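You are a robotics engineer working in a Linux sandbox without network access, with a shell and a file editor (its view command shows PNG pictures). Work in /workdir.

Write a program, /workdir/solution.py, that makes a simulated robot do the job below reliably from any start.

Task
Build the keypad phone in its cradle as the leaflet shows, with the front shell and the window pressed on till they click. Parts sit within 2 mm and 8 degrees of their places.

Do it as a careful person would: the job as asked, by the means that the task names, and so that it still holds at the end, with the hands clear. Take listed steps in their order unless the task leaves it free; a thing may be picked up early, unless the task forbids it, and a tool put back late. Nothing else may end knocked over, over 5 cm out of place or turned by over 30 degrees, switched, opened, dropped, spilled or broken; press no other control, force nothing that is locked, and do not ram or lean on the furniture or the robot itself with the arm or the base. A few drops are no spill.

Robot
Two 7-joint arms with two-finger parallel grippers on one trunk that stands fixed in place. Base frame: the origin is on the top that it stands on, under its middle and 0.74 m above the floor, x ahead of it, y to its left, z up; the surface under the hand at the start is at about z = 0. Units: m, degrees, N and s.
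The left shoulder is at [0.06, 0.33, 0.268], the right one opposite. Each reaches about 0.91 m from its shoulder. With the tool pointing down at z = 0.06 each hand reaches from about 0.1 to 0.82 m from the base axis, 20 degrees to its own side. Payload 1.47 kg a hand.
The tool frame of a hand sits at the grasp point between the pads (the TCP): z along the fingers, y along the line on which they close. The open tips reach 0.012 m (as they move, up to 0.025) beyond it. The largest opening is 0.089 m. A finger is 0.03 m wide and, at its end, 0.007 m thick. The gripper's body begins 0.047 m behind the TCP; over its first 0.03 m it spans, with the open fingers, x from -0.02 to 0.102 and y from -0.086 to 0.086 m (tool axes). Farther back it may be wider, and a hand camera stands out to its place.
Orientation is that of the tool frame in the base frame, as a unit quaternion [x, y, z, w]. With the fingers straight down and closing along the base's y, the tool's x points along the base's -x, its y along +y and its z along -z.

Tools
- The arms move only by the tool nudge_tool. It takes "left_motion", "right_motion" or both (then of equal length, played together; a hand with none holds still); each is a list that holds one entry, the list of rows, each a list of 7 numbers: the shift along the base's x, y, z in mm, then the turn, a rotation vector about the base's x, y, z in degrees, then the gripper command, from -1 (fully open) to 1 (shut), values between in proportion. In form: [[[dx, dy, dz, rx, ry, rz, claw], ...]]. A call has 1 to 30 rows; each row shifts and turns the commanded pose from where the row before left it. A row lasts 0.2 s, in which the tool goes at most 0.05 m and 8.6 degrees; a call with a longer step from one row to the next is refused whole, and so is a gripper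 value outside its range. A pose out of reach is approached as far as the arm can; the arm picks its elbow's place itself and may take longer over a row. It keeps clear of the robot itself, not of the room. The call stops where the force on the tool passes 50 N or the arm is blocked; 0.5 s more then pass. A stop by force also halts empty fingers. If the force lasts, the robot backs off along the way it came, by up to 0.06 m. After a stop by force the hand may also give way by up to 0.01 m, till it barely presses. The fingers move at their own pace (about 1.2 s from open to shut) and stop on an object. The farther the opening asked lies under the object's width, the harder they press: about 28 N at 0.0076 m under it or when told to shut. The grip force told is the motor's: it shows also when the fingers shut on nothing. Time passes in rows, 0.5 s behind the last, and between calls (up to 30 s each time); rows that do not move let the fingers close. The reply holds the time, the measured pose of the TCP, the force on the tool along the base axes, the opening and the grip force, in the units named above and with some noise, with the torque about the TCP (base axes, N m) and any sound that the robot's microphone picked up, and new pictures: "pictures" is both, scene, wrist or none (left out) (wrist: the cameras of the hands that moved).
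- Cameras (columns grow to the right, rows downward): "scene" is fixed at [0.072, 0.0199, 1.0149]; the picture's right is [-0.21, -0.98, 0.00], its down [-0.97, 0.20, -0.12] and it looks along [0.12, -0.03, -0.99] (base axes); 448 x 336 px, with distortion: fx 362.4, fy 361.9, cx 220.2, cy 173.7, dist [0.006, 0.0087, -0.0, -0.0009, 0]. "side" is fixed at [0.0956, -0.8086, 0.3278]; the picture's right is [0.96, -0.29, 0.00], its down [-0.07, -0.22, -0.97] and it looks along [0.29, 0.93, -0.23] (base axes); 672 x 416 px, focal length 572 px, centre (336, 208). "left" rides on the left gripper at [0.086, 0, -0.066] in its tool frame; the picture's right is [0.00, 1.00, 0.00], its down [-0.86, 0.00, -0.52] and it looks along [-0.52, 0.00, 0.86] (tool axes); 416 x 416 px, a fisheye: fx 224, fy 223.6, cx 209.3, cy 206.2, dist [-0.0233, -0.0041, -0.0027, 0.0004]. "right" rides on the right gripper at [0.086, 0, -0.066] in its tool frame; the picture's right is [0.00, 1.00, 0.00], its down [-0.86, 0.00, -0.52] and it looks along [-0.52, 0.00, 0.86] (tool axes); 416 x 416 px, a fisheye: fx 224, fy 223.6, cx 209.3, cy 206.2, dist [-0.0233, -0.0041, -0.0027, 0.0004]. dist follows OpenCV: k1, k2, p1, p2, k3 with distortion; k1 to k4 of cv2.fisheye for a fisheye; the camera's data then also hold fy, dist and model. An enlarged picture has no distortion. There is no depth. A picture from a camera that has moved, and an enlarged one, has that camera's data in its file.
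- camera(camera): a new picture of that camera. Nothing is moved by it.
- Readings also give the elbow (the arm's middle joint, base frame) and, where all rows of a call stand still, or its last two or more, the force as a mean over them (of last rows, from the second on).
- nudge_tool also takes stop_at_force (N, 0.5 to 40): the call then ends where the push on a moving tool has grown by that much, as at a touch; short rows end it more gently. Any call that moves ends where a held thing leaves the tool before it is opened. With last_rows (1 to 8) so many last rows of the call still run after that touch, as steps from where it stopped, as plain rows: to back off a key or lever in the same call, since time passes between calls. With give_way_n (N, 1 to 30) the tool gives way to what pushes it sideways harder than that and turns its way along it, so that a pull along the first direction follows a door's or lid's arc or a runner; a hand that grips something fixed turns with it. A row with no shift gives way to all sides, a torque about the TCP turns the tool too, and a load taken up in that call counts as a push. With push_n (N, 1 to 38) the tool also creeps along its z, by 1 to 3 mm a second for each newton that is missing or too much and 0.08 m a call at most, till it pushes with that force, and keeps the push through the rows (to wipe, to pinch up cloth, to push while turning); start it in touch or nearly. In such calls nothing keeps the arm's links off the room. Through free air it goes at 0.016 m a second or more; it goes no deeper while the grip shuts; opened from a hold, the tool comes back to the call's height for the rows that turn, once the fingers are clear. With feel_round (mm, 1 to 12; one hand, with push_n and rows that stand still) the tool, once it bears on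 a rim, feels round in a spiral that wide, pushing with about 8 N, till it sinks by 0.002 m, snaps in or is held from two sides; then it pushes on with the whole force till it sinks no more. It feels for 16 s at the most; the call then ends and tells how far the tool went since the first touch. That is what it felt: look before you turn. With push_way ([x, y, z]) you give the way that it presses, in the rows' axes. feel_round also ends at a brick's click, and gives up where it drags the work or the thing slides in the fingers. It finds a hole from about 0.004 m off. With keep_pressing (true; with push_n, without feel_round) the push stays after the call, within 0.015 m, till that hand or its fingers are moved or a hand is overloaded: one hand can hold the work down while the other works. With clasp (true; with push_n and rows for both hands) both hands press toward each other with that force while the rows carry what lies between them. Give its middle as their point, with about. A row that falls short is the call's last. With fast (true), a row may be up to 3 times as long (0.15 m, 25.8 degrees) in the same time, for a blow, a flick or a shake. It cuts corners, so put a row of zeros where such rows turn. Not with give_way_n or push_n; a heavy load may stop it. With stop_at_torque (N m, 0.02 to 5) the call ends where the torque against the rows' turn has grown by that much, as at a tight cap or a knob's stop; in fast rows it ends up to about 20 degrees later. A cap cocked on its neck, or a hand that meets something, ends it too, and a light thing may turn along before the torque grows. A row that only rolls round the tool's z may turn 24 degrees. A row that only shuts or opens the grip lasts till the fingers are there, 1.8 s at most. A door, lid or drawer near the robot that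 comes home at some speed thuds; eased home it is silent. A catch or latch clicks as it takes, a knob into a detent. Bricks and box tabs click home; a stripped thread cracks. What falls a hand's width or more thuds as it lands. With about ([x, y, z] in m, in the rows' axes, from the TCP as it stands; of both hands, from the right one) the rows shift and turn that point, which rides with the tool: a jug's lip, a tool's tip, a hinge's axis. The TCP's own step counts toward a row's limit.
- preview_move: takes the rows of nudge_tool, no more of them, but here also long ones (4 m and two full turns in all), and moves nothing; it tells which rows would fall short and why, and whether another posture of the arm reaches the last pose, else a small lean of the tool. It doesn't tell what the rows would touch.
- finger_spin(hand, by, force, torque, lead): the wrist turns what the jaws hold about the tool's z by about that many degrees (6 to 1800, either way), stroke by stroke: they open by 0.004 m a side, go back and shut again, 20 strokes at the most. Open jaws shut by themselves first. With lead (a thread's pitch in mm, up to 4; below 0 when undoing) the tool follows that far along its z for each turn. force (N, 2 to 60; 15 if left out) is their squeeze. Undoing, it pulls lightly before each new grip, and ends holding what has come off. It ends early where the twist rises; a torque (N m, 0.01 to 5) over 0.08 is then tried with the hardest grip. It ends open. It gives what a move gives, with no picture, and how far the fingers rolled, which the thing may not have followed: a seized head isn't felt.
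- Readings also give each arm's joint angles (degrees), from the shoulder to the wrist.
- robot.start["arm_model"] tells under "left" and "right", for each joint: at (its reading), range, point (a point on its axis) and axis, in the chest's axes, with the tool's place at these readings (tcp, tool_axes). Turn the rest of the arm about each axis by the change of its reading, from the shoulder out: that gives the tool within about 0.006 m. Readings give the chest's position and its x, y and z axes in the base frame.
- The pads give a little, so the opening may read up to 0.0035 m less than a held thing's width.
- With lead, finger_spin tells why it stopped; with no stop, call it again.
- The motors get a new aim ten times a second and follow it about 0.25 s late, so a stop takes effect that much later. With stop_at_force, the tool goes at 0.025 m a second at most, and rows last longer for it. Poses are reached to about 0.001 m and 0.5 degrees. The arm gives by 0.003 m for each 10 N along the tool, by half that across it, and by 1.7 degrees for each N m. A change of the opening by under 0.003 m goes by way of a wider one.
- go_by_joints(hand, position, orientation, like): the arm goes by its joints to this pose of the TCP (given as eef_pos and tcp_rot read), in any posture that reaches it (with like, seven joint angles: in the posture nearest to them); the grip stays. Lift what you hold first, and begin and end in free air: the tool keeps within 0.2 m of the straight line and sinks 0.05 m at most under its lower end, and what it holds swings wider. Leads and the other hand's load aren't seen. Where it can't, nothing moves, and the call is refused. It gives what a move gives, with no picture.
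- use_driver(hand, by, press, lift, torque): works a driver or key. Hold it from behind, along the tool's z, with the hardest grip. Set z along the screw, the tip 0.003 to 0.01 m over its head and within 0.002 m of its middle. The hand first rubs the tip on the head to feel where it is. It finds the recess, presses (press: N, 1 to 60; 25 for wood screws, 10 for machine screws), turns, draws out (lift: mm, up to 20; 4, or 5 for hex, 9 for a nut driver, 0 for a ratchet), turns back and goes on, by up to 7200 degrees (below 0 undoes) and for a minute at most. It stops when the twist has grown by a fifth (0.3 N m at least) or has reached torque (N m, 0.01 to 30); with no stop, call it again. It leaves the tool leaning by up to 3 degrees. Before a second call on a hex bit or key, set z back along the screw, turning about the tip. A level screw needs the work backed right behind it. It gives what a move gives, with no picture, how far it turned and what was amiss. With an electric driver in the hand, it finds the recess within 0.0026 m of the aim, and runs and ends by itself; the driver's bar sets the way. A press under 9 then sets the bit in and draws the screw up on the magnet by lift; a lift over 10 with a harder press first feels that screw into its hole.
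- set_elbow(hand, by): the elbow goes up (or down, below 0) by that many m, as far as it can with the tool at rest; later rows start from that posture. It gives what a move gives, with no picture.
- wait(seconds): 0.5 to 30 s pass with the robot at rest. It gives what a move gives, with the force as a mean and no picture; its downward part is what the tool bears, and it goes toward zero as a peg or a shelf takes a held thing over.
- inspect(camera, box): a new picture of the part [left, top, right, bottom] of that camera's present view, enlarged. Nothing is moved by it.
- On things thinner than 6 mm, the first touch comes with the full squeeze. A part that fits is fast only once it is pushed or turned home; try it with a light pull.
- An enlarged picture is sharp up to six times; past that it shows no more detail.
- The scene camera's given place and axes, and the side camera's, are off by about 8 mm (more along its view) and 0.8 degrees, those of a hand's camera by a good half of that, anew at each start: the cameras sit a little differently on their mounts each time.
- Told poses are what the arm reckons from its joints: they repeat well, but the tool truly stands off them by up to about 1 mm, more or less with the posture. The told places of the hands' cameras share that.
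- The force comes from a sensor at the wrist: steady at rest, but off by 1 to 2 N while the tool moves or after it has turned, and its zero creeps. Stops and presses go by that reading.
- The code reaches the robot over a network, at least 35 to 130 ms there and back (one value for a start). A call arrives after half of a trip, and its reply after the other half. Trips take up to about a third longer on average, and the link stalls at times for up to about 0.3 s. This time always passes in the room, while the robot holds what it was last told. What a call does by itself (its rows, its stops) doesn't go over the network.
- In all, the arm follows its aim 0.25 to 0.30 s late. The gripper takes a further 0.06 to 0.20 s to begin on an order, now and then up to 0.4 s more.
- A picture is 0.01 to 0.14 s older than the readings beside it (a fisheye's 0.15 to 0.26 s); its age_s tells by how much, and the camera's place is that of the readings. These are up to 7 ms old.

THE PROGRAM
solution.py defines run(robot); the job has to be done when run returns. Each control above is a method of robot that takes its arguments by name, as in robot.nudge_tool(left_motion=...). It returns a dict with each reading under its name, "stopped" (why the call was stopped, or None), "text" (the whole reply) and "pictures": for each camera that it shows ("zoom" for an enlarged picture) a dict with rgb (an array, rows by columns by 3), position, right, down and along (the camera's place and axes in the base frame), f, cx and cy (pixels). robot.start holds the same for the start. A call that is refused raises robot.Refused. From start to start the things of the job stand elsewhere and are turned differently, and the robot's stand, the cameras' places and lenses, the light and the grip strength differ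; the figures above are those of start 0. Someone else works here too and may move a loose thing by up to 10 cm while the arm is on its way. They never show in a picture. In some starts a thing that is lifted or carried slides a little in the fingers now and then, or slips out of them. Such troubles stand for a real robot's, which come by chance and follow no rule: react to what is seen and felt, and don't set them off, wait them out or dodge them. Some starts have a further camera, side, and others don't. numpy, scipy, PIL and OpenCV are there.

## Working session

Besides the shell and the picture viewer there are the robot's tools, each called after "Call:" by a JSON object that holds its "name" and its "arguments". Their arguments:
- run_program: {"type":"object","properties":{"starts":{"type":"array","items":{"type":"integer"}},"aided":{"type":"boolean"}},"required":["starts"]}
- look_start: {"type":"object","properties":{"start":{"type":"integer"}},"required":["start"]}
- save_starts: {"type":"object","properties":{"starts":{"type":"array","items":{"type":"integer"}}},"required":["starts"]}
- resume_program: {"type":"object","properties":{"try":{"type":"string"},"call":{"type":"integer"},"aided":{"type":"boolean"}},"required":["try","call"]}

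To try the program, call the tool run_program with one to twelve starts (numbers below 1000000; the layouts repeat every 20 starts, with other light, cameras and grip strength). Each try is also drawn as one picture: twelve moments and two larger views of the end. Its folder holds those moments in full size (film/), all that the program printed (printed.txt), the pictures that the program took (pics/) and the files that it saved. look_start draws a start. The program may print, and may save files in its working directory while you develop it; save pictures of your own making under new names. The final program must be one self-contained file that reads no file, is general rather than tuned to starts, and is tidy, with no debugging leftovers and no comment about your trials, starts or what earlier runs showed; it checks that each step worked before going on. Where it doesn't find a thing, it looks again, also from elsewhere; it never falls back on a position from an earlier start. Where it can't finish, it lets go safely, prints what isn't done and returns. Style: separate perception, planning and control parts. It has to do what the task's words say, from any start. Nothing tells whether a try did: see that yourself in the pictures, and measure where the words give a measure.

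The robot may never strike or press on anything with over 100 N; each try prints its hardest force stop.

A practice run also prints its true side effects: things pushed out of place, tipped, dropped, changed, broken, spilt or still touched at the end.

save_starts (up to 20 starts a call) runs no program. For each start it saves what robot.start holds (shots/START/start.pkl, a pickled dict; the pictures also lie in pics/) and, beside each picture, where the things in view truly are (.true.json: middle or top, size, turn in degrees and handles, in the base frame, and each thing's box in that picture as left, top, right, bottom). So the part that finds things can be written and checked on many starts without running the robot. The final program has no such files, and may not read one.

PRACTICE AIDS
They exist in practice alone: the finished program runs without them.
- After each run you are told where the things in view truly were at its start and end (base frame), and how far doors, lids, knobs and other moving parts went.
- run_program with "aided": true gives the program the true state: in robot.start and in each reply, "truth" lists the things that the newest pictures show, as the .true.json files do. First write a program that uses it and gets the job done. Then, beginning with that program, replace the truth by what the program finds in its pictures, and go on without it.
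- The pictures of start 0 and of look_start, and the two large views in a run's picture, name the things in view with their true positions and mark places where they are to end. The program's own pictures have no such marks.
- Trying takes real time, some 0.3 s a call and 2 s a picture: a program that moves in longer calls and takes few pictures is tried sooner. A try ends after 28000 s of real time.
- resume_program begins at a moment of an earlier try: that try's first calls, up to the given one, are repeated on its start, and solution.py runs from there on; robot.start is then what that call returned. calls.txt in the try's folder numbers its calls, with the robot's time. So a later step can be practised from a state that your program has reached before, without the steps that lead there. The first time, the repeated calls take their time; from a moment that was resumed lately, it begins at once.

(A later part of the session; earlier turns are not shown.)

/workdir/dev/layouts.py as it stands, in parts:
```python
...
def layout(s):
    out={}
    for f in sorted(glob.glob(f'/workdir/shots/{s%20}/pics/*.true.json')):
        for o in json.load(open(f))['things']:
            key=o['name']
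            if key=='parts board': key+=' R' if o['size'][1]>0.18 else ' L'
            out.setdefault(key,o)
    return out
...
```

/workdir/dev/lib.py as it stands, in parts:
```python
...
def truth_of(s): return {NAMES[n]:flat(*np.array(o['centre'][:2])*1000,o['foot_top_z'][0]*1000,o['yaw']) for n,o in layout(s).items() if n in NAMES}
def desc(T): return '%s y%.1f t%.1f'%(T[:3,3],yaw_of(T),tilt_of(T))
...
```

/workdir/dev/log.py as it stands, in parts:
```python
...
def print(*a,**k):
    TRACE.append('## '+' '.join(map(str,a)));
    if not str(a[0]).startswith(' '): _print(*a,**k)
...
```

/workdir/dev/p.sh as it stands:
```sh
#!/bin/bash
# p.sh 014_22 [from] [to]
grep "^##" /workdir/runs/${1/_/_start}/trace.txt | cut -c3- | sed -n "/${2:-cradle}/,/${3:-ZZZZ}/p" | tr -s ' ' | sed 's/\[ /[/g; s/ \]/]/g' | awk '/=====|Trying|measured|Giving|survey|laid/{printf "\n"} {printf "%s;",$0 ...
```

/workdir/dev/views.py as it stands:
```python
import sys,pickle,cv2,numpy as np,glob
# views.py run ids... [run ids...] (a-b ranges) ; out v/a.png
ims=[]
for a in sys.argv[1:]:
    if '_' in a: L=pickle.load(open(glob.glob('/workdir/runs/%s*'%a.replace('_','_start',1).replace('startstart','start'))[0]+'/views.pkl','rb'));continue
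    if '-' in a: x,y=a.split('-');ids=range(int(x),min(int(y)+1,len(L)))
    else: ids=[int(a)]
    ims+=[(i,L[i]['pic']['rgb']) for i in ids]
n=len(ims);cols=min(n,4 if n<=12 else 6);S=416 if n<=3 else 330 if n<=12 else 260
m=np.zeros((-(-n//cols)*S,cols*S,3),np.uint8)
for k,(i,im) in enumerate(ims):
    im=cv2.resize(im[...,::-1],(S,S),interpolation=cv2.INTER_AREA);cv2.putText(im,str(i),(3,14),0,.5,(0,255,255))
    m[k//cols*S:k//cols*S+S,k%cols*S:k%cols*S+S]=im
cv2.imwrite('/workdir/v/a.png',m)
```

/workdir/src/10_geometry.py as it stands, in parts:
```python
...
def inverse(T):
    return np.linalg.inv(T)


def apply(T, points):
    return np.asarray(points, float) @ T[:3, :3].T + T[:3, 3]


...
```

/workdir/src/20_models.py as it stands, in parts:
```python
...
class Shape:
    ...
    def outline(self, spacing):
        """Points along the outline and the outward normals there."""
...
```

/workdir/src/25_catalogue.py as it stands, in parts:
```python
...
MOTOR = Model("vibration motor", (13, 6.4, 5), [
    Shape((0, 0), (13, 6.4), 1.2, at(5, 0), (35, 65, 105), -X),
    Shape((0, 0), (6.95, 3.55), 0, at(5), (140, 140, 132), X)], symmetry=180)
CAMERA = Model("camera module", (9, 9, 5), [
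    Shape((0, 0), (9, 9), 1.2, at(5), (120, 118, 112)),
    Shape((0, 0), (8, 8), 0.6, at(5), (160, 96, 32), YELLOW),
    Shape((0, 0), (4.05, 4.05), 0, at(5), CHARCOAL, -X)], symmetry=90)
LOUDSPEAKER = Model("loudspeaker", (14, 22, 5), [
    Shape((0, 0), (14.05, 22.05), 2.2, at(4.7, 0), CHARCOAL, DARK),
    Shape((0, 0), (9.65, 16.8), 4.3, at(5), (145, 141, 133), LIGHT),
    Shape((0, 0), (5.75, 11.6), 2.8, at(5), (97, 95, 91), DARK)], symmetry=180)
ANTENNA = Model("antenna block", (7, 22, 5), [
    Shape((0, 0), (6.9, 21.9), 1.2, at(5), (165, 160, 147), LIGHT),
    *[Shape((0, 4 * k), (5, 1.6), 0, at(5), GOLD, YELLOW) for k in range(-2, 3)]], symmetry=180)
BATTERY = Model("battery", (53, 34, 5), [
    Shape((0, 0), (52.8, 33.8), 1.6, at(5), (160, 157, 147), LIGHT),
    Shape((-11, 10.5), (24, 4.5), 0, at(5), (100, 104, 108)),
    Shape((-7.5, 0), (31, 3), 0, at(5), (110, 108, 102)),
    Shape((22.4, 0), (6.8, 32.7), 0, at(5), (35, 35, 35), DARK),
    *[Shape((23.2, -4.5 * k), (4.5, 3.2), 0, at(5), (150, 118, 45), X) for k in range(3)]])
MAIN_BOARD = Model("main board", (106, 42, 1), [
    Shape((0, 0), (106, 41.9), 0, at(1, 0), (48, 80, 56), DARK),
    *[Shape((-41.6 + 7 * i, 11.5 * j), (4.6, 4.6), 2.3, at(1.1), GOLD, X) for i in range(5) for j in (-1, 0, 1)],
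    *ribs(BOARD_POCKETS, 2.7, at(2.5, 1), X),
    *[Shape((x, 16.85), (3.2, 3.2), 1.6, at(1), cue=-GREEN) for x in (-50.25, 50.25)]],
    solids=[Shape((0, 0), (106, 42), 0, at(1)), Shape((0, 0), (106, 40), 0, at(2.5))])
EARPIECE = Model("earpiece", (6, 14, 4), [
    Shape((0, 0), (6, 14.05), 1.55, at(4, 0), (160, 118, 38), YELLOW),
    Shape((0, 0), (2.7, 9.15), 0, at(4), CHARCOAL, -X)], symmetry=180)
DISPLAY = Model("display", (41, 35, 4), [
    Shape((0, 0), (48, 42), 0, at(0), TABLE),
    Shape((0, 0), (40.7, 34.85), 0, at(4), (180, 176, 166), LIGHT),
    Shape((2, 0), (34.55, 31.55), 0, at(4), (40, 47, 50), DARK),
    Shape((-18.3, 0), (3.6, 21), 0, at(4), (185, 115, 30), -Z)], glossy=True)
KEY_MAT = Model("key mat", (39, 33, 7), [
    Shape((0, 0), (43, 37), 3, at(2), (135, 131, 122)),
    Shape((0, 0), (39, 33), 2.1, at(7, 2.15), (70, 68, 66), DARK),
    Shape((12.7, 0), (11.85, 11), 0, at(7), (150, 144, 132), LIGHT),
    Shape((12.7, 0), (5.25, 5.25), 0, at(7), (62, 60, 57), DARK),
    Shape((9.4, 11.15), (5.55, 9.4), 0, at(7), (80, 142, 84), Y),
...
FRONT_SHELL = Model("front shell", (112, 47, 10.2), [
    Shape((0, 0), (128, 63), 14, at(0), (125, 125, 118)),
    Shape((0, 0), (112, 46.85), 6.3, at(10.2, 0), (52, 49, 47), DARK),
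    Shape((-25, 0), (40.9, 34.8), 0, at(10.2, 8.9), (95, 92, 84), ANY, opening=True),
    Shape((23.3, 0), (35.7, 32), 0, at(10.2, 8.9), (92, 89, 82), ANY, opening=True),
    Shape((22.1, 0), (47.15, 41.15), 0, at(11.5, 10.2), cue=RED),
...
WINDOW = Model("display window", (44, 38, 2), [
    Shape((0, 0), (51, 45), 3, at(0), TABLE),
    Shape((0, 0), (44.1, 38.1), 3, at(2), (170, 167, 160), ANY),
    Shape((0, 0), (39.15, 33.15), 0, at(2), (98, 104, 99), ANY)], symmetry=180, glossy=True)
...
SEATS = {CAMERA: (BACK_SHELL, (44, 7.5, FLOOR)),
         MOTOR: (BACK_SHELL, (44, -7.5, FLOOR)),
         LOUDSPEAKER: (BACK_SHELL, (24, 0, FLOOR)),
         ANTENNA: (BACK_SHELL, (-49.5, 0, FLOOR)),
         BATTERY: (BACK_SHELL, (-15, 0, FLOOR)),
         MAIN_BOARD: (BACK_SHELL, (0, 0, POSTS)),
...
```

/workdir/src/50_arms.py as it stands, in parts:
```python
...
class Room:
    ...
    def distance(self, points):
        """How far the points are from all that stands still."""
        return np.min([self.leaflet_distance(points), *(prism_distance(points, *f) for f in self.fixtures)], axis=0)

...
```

View /workdir/runs/014_start22/film.png

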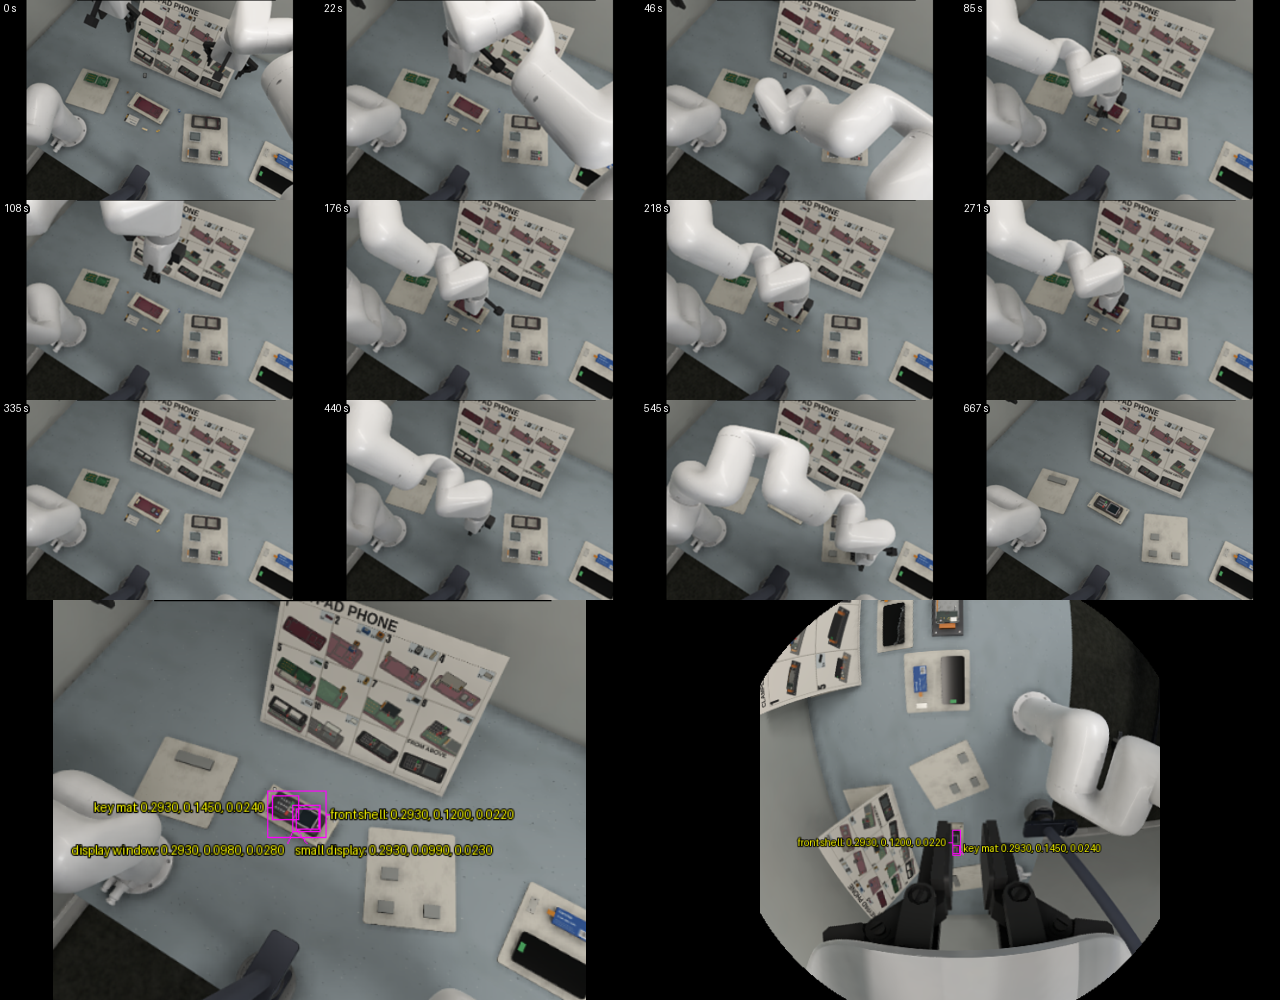

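```bash
cd /workdir && W=700 dev/p.sh 014_38 survey | head -16;  for r in 22 25 38 40; do echo $r; grep -h -E "PRESSED|=====" runs/014_start$r/trace.txt | sed 's/##  *//; s/=====//; s/t=.*//; s/PRESSED//' | tr '\n' ' '; echo; done; W=900 dev/p.sh 014_40 "= battery" "= main"; W=900 dev/p.sh 014_40 "= front"
```

```text
 v44 survey ['antenna block OFF [246. -427.2 5.] y0.0 t0.0TRUE 304,280,8 y-4 t0', 'display window OFF [251.6 -194.8 0.] y91.4 t0.0TRUE 255,-178,13 y-88 t0'] ['[231.1 247.9 0.] y79.6 t0.0', '[253.7 -218.8 0.] y91.5 t0.0'];
 ===== camera module t=107 real 283;
 v46 measured camera module left 1.00 [440.5 196.5 0.7] y56.9 t0.0 TRUE 441,197,3 y-123 t0; plan left cost 3.1 w9 bite 3.8 drop 0.8 off -12 tilt 0 0; v47 confirm 1.00 [0.1 -0.1 0.1]; feel False [0.1 -0.1 0.4]; grip 8.8 17N ; v48 in hand 0.96 [-0.1 0. 0. 0. -0.1 -0.] TRUE 300,-25,39 y89 t1 exp [300. -25.3 39.3]; v49 seat 0.67 [-0.3 0.2 -0.]; feel True [-0.3 -0.9 0.6]; feel True [0.7 -0.2 1.1]; v50 confirm 1.00 [0.1 -1.1 -0.7]; feel True [0.5 -0.8 2.1]; v51 seat 0.73 [-0.1 -0.5 0.1]; v52 confirm 0.63 [0.3 -0.9 0.4]; PRESSED 0.07 [0.48 0.35] 0; done TRUE 300,-24,16 y89 t0;
 ===== vibration motor t=185 real 365;
 v54 measured vibration motor left 0.95 [371. 181. 0.3] y0.3 t0.0 TRUE 371,181,3 y0 t0; plan left cost 5.2 w6 bite 3.8 drop 4.7 off 0 tilt 0 0; v55 confirm 0.85 [0.1 -0.1 0.3]; feel False [-0.5 -0.1 -0.]; grip 6.4 8N ; v56 in hand 0.85 [-0.2 0.1 -0. 0. 0.1 0.6] TRUE 285,-25,40 y-91 t0 exp [284.5 -25.2 40.2]; v57 seat 0.76 [0.1 -0.1 -0.]; feel True [0.2 -0.6 1.5]; v58 confirm 0.67 [-0.3 -0.2 -0.8]; feel True [1.2 -0.4 2.1]; v59 seat 0.74 [0.1 -0. -0.]; v60 confirm 0.62 [1.5 -0.5 -0.7]; PRESSED 0.07 [1.44 1.5] 0; done TRUE 286,-25,16 y-90 t0;
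 ===== loudspeaker t=244 real 439;
 v62 measured loudspeaker left 0.94 [221.1 95.9 0.6] y63.2 t0.0 TRUE 221,96,3 y63 t0; plan left cost 1.8 w22 bite 3.8 drop 0.8 off 0 tilt 0 0; v63 confirm 0.99 [-0.1 0. -0.1]; feel False [0.3 -0. -0.3]; grip 22.0 14N ; v64 in hand 0.99 [0.1 0. -0. 0. -0.2 -0.2] TRUE 293,-4,39 y-90 t0 exp [293.2 -4.7 39.5]; v65 seat 0.61 [0. 0.1 -0.]; feel True [0.1 0.1 2.2]; v66 confirm 0.81 [0.2 -0.2 -0.7]; feel True [0.2 0.4 2.5]; v67 seat 0.58 [0.2 0. -0.]; v68 confirm 0.77 [-0.5 -0.2 0.8]; PRESSED 0.47 [0.68 0.12] 0; done TRUE 293,-4,16 y-91 t0;
 ===== antenna block t=293 real 496;
 v81 measured antenna block right 0.19 NONE near [367. -482. 5.] TRUE 304,280,8 y-4 t0;
 v83 measured antenna block right 0.12 NONE near [352. -488. 5.] TRUE 304,280,8 y-4 t0;
 v85 measured antenna block right 0.10 NONE near [383. -488. 5.] TRUE 304,280,8 y-4 t0;
 v86 measured antenna block right 0.00 NONE near [284. -461. 5.] TRUE 304,280,8 y-4 t0;
 v98 measured antenna block right 0.13 NONE near [265. 101. 5.] TRUE 304,280,8 y-4 t0;
 v100 measured antenna block right 0.16 NONE near [319. 101. 5.] TRUE 304,280,8 y-4 t0;
 v102 measured antenna block right 0.12 NONE near [175. 347. 5.] TRUE 304,280,8 y-4 t0;
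22
 camera module   0.07 [0.21 0.09] 0  vibration motor   0.07 [0.53 0.21] 0  loudspeaker   0.07 [0.73 0.45] 0  antenna block   0.17 [0.34 0.39] 0  battery   0.4 [0.36 0.11] 0  main board   0.36 [0.15 0.31] 0  earpiece   -0.13 [0.61 1.35] 0  display   -0.02 [0.26 0.16] 0  key mat   0.12 [0.71 0.28] 0  front shell   -0.25 [0.78 0.  ] 1  display window   0.74 [0.36 0.35] 1 
25
 camera module   -0.23 [0.44 1.14] 0  vibration motor   1.57 [0.35 8.44] 0 
38
 camera module   0.07 [0.48 0.35] 0  vibration motor   0.07 [1.44 1.5 ] 0  loudspeaker   0.47 [0.68 0.12] 0  antenna block  
40
 camera module   -0.03 [0.33 1.07] 0  vibration motor   -0.13 [0.58 0.65] 0  loudspeaker   -0.03 [0.64 1.36] 0  antenna block   -0.13 [0.55 0.41] 0  battery   0.3 [0.29 0.01] 0  main board   0.06 [0.44 0.02] 0  earpiece   -0.53 [0.46 0.82] 0  display   0.18 [0.51 0.12] 0  key mat   -0.18 [0.34 0.05] 0  front shell   -0.35 [0.56 0.36] 1  display window   0.54 [2.45 0.07] 1  0.54 [0.2  0.28] 1 

 ===== battery t=356 real 556;
 v78 measured battery right 0.95 [295.9 309.8 4.2] y-141.9 t6.3 TRUE 296,310,6 y-142 t7; plan right cost 2.4 w34 bite 3.8 drop 1.3 off -0 tilt 0 0; v79 confirm 0.93 [0.2 -0.1 0.1]; feel False [-0.2 0.6 0.1]; grip 34.1 16N ; v80 in hand 0.78 [-0. 0.2 -0. -0.3 0.8 0.] TRUE 293,35,39 y-90 t1 exp [293. 35.7 40.1]; v81 seat 0.59 [0. 0. 0.]; feel True [0.4 0.1 1.5]; v82 confirm 0.92 [0.3 -0.3 0.1]; feel True [-0.2 0.5 2.3]; v83 seat 0.62 [0.1 -0.3 -0.]; v84 confirm 0.74 [0.3 -0.5 -0.1]; PRESSED 0.3 [0.29 0.01] 0; done TRUE 293,35,16 y-90 t0;
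 ===== main board t=399 real 600;


 ===== front shell t=615 real 869;
 v130 measured front shell left 0.88 [341.8 -250.3 6.3] y-105.4 t0.0 TRUE 341,-250,11 y-105 t0; plan left cost 0.0 w47 bite 5.1 drop 0.0 off 0 tilt 0 0; v131 confirm 0.81 [-0.1 0.3 -0.1]; feel False [0.1 -0.1 -0.2]; grip 46.8 16N ; v132 in hand 0.69 [0.5 -0.2 0. -0. 0.4 -0.] TRUE 293,19,40 y-90 t0 exp [293. 19.5 40.8]; v133 seat 0.33 [0. 0. 0.]; heard snap; feel True [0.4 0.7 2.7]; v134 confirm 0.80 [0.4 -0.7 -0.4]; feel True [0.4 0.1 1.7]; v135 seat 0.00 [0. 0. 0.]; v136 confirm 0.82 [0.4 -0.4 0.]; PRESSED -0.35 [0.56 0.36] 1; done TRUE 293,20,22 y-90 t0;
 ===== display window t=658 real 938;
 v138 measured display window left 0.72 [295.8 -196.2 12.8] y74.6 t0.0 TRUE 293,-196,13 y-105 t0; plan left cost 3.6 w38 bite 3.8 drop 3.1 off -0 tilt 0 0; v139 confirm 0.97 [-2.4 0.4 -0.]; feel False [0.6 0.1 0.4]; grip 38.1 16N ; v140 in hand 0.90 [0.2 -0.1 -0. -0. -0.3 0.4] TRUE 293,-3,43 y89 t0 exp [293.3 -2.7 43.9]; v141 seat 0.69 [0.2 0.1 0.]; feel False [0.1 -0.1 1.1]; v142 confirm 0.51 [0.6 -0.3 0.3]; heard snap; feel True [-0. -0.6 2.5]; v143 seat 0.90 [-0. -0.1 -0.]; v144 confirm 0.68 [-0.2 2.3 -0.4]; PRESSED 0.54 [2.45 0.07] 1;
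 Trying again: the display window does not sit in its seat.;
 v146 measured display window left 0.97 [293.3 -2.4 27.2] y89.8 t0.0 TRUE 293,-2,28 y90 t0; v147 confirm 0.99 [-0.1 0.1 0.]; feel True [0.1 -0.7 2.5]; v148 seat 0.90 [-0.2 0.3 0.1]; v149 confirm 0.60 [-0.3 0.5 -0.]; PRESSED 0.54 [0.2 0.28] 1; done TRUE 293,-2,28 y90 t0; The phone is built.;
```

```bash
cd /workdir && sed -n '/= vibration/,/did not get hold/p' runs/014_start25/trace.txt | cut -c1-190; python3 dev/views.py 014_25 53-65
```

```text
##    ===== vibration motor t=188 real 366
190 r nudge [0. 0. 0.]  pos [297.7 -24.3  63.2] F [0.0, -0.2, -0.2] open 60.1/60.0 g0  
192 r go_by [0 0 0]  pos [199.5 -50.4  74.8] F [0.0, 0.2, -0.2] open 60.1/60.0 g0  
195 r go_by [0 0 0]  pos [143.   48.3  74.5] F [-0.5, -0.1, -0.3] open 60.1/60.0 g0  
##    v54 measured vibration motor right 0.80 [141.4  49.7  -0.7] y168.2 t0.0 TRUE 143,50,3 y168 t0
##    plan right cost 5.2 w6 bite 3.8 drop 4.7 off 0 tilt 0 0
200 r nudge [0. 0. 0.]  pos [142.3  49.3  75.1] F [-0.4, 0.0, -0.4] open 12.9/12.4 g0  
203 r go_by [0 0 0]  pos [141.4  49.9  63.1] F [0.4, 0.1, 0.0] open 12.9/12.4 g0  
##    v55 confirm 0.86 [ 0.   0.2 -0.8]
206 r nudge [  0.    0.2 -31.4] {'stop_at_force': 3} pos [141.4  50.1  31.8] F [-0.2, -0.1, 0.2] open 12.9/12.4 g0  
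208 r nudge [ 0.   0.  -6.5] {'stop_at_force': 3} pos [141.6  49.5  26.2] F [0.1, 0.0, 0.0] open 12.9/12.4 g0  
##    feel False [ 0.2 -0.4  1.1]
210 r nudge [0. 0. 0.]  pos [141.6  49.5  25.2] F [0.2, -0.1, 0.4] open 6.2/3.9 g6  
216 r nudge [0. 0. 0.]  pos [141.6  49.4  25.2] F [0.1, 0.0, 0.7] open 6.2/0.4 g8  
##    grip 6.2 8N 
218 r nudge [ 0.   0.  37.8]  pos [141.2  49.4  63.7] F [-0.5, 0.1, -0.1] open 6.2/0.4 g7  
221 r go_by [0 0 0]  pos [284.5 -24.8  63.1] F [-0.5, 0.1, -0.2] open 6.2/0.4 g7  
##    v56 in hand 0.88 [-1.3  0.1  0.   0.  -0.   0.4] TRUE 285,-24,41 y-91 t0 exp [284.3 -24.8  38.7]
##    v57 seat 0.66 [-0.1  0.2 -0. ]
224 r nudge [ -0.2   1.5 -15.7] {'stop_at_force': 3} pos [284.8 -22.6  47.6] F [0.2, 0.1, 0.1] open 6.2/0.4 g7  
225 r nudge [-0.2 -0.2 -0.2] {'stop_at_force': 4} pos [284.6 -22.7  47.7] F [-0.2, 0.1, 0.1] open 6.2/0.4 g8  
227 r nudge [ 0.   0.  -3.5] {'stop_at_force': 3} pos [284.7 -22.5  44.1] F [-6.6, -10.4, 44.3] open 6.2/0.4 g6  
##    feel False [0.2 0.4 0.3]
228 r nudge [0. 0. 0.]  pos [284.4 -22.6  44.4] F [0.7, 0.4, 1.9] open 10.1/10.4 g0  
230 r nudge [ 0.   0.  18.6]  pos [284.2 -23.1  61.5] F [0.0, -0.2, -0.1] open 10.1/10.4 g0  
##    v58 confirm 0.53 [ 0.5  1.5 -2.4]
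233 r nudge [0. 0. 0.]  pos [284.3 -23.3  62.2] F [-0.2, -0.2, -0.1] open 0.0/0.0 g22  
234 r go_by [0 0 0]  pos [287.3 -24.4  63.3] F [-0.1, -0.3, -0.2] open 0.0/0.0 g22  
236 r nudge [  0.   0. -16.] {'stop_at_force': 3} pos [286.9 -24.6  46.6] F [0.0, 0.2, -0.1] open 0.0/0.0 g22  
237 r nudge [ 0.  0. -6.] {'stop_at_force': 3} pos [286.9 -23.9  45.1] F [0.6, 0.5, 0.1] open 0.0/0.0 g22 stopped in row 7 (right hand): the force on the tool changed by as much as  
##    feel True [0.3 0.6 4.1]
240 r nudge [0. 0. 0.] {'push_n': 8} pos [287.9 -22.4  44.6] F [-1.0, 1.1, 8.3] open 0.0/0.0 g22  
241 r nudge [-1.3 -2.1 18.4]  pos [285.4 -26.6  58.9] F [0.3, 0.1, -0.3] open 0.0/0.0 g22  
##    v59 seat 0.62 [ 0.3 -0.4 -0.1]
##    v60 confirm 0.46 [-0.1 -0.3 10.7]
##    PRESSED 1.57 [0.35 8.44] 0
## Trying again: the vibration motor does not sit in its seat.
244 r nudge [0. 0. 0.]  pos [285.2 -26.5  58.7] F [0.3, 0.0, -0.2] open 3.9/4.0 g0  
244 r nudge [0.  0.  4.3]  pos [285.4 -26.4  63.2] F [0.3, 0.0, -0.1] open 3.9/4.0 g0  
246 r nudge [0. 0. 0.]  pos [285.5 -26.4  63.2] F [0.3, 0.1, -0.1] open 59.7/60.0 g0  
248 r go_by [0 0 0]  pos [ 280.3 -140.3   83.6] F [0.3, 0.0, -0.4] open 59.7/60.0 g0  
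251 r go_by [0 0 0]  pos [284.7 -22.9  83.8] F [0.5, 0.1, -0.1] open 59.7/60.0 g0  
##    v62 measured vibration motor right 0.79 [283.9 -22.4  15.6] y89.9 t15.6 TRUE 285,-22,17 y-92 t9
##    plan right cost 13.5 w13 bite 3.8 drop 0.0 off 12 tilt 37 None
256 r nudge [0. 0. 0.]  pos [284.7 -22.9  83.7] F [0.4, -0.1, 0.1] open 19.5/19.6 g0  
258 r go_by [0 0 0]  pos [287.5 -23.1  62.7] F [-0.7, -0.4, -0.5] open 19.5/19.6 g0  
##    v63 confirm 0.50 [-1.4  0.3 12.6]
260 r nudge [ -4.3  -1.4 -12.3] {'stop_at_force': 3} pos [283.7 -24.4  50.5] F [0.1, -0.1, -0.1] open 19.5/19.6 g0  
263 r nudge [ 2.5  0.9 -5.9] {'stop_at_force': 3} pos [286.3 -23.8  45.4] F [0.1, 0.4, 0.4] open 19.5/19.6 g0 stopped in row 7 (right hand): the force on the tool changed by as much as  
##    feel True [ 0.3 -0.6  0.6]
264 r nudge [0. 0. 0.]  pos [286.5 -23.6  46.9] F [-0.3, -0.3, 6.3] open 10.9/10.5 g0  
265 r nudge [0. 0. 0.]  pos [285.9 -24.1  44.9] F [0.1, 0.2, 0.0] open 5.5/7.0 g0 stopped in row 2 (right hand): the held thing left the tool; the commanded  
## Trying again: the fingers did not get hold of the vibration motor.
```

View /workdir/v/a.png

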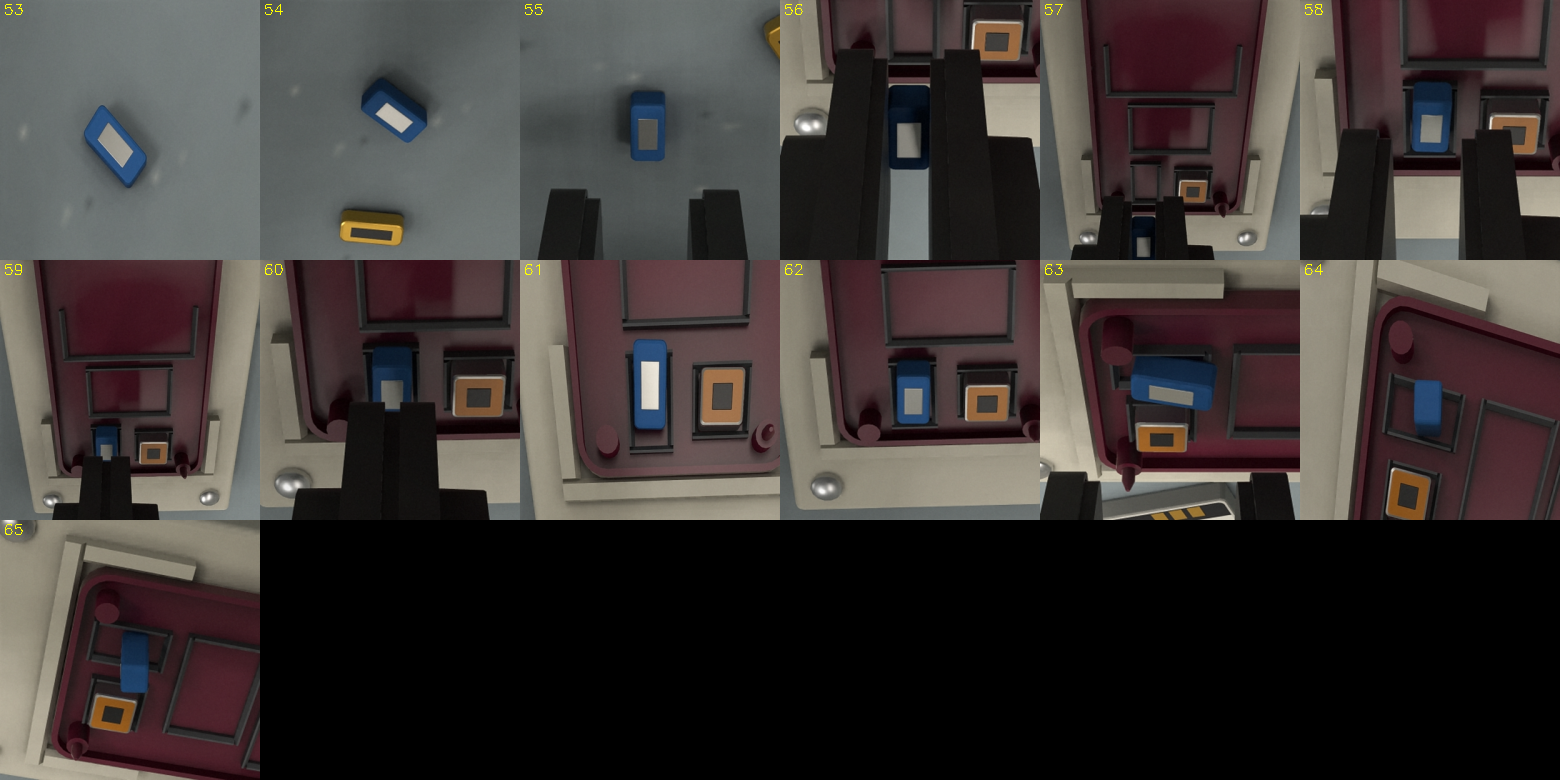

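```bash
cd /workdir && cat dev/layouts.py && cat > /tmp/a.py <<'E'
exec(open('/workdir/dev/lib.py').read())
for s in range(20):
    t=truth_of(s);L=layout(s)
    miss=[m.name for m in SEATS if m not in t]
    out=[]
    for m in (MOTOR,CAMERA,LOUDSPEAKER,ANTENNA,BATTERY,EARPIECE):
        if m not in t: continue
        for b in (MAIN_BOARD,DISPLAY,KEY_MAT,WINDOW,FRONT_SHELL):
            if b not in t: continue
            pts=np.c_[m.solids[0].outline(0.5)[0]];pts=np.c_[pts,np.zeros(len(pts))]
            d=b.solids[0].distance(apply(inverse(t[b])@t[m],pts))
            if d.min()<12: out.append('%s/%s %.1f..%.1f rel %s'%(m.name,b.name,d.min(),d.max(),desc(inverse(t[b])@t[m])))
    print(s,'missing',miss,out)
print(layout(18)['main board'])
E
python3 /tmp/a.py; python3 dev/views.py 014_38 15-24 35-44
```

```text
import json,pickle,glob
def layout(s):
    out={}
    for f in sorted(glob.glob(f'/workdir/shots/{s%20}/pics/*.true.json')):
        for o in json.load(open(f))['things']:
            key=o['name']
            if key=='parts board': key+=' R' if o['size'][1]>0.18 else ' L'
            out.setdefault(key,o)
    return out
if __name__=='__main__':
    for s in range(20):
        L=layout(s);d=pickle.load(open(f'/workdir/shots/{s}/start.pkl','rb'))
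        f=lambda n:'%d,%d,%d/%d'%(*[round(c*1000) for c in L[n]['centre']],L[n]['yaw'])+('t%d'%L[n]['tilt'] if L[n]['tilt'] else '') if n in L else '--'
        print(s,' | '.join(k[:4]+' '+f(n) for k,n in [('sh','back shell'),('mot','vibration motor'),('cam','camera module'),('spk','loudspeaker'),('ant','antenna block'),('bat','grey battery'),('ear','earpiece'),('mb','main board'),('fs','front shell'),('L','parts board L'),('R','parts board R'),('leaf','leaflet')]))
        print('    ',[round(x*1000) for x in d['left_eef_pos']],[round(x*1000) for x in d['right_eef_pos']],d['chest position'],d['chest axes'][0], set(L)-{'back shell','vibration motor','camera module','loudspeaker','antenna block','grey battery','earpiece','main board','front shell','parts board L','parts board R','leaflet','key mat','small display','display window'})
0 missing [] []
1 missing [] []
2 missing [] []
3 missing [] []
4 missing ['earpiece'] []
5 missing [] []
6 missing [] []
7 missing ['vibration motor'] ['loudspeaker/main board 2.5..25.1 rel [-66.8  -12.17  -7.  ] y-145.0 t0.0']
8 missing ['earpiece'] []
9 missing [] []
10 missing ['camera module', 'vibration motor'] []
11 missing [] []
12 missing [] []
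13 missing [] ['battery/main board -0.3..60.0 rel [-82.78  16.85  -7.  ] y137.0 t0.0']
14 missing [] ['camera module/main board 9.0..18.2 rel [34.4  34.61 -7.  ] y92.0 t0.0']
15 missing ['camera module'] ['vibration motor/main board 10.5..23.7 rel [-64.  34.  -7.] y-21.0 t0.0', 'loudspeaker/main board 3.6..24.8 rel [-66. -23.  -7.] y45.0 t0.0']
16 missing ['vibration motor'] []
17 missing [] []
18 missing [] ['antenna block/main board -6.2..2.2 rel [-43.91  18.66  -7.  ] y96.0 t0.0']
19 missing ['camera module', 'vibration motor'] []
{'name': 'main board', 'centre': [0.278, 0.24, 0.013], 'size': [0.106, 0.042, 0.002], 'yaw': -100.0, 'tilt': 0, 'foot_top_z': [0.012, 0.015], 'box': [221, 77, 287, 113]}
```

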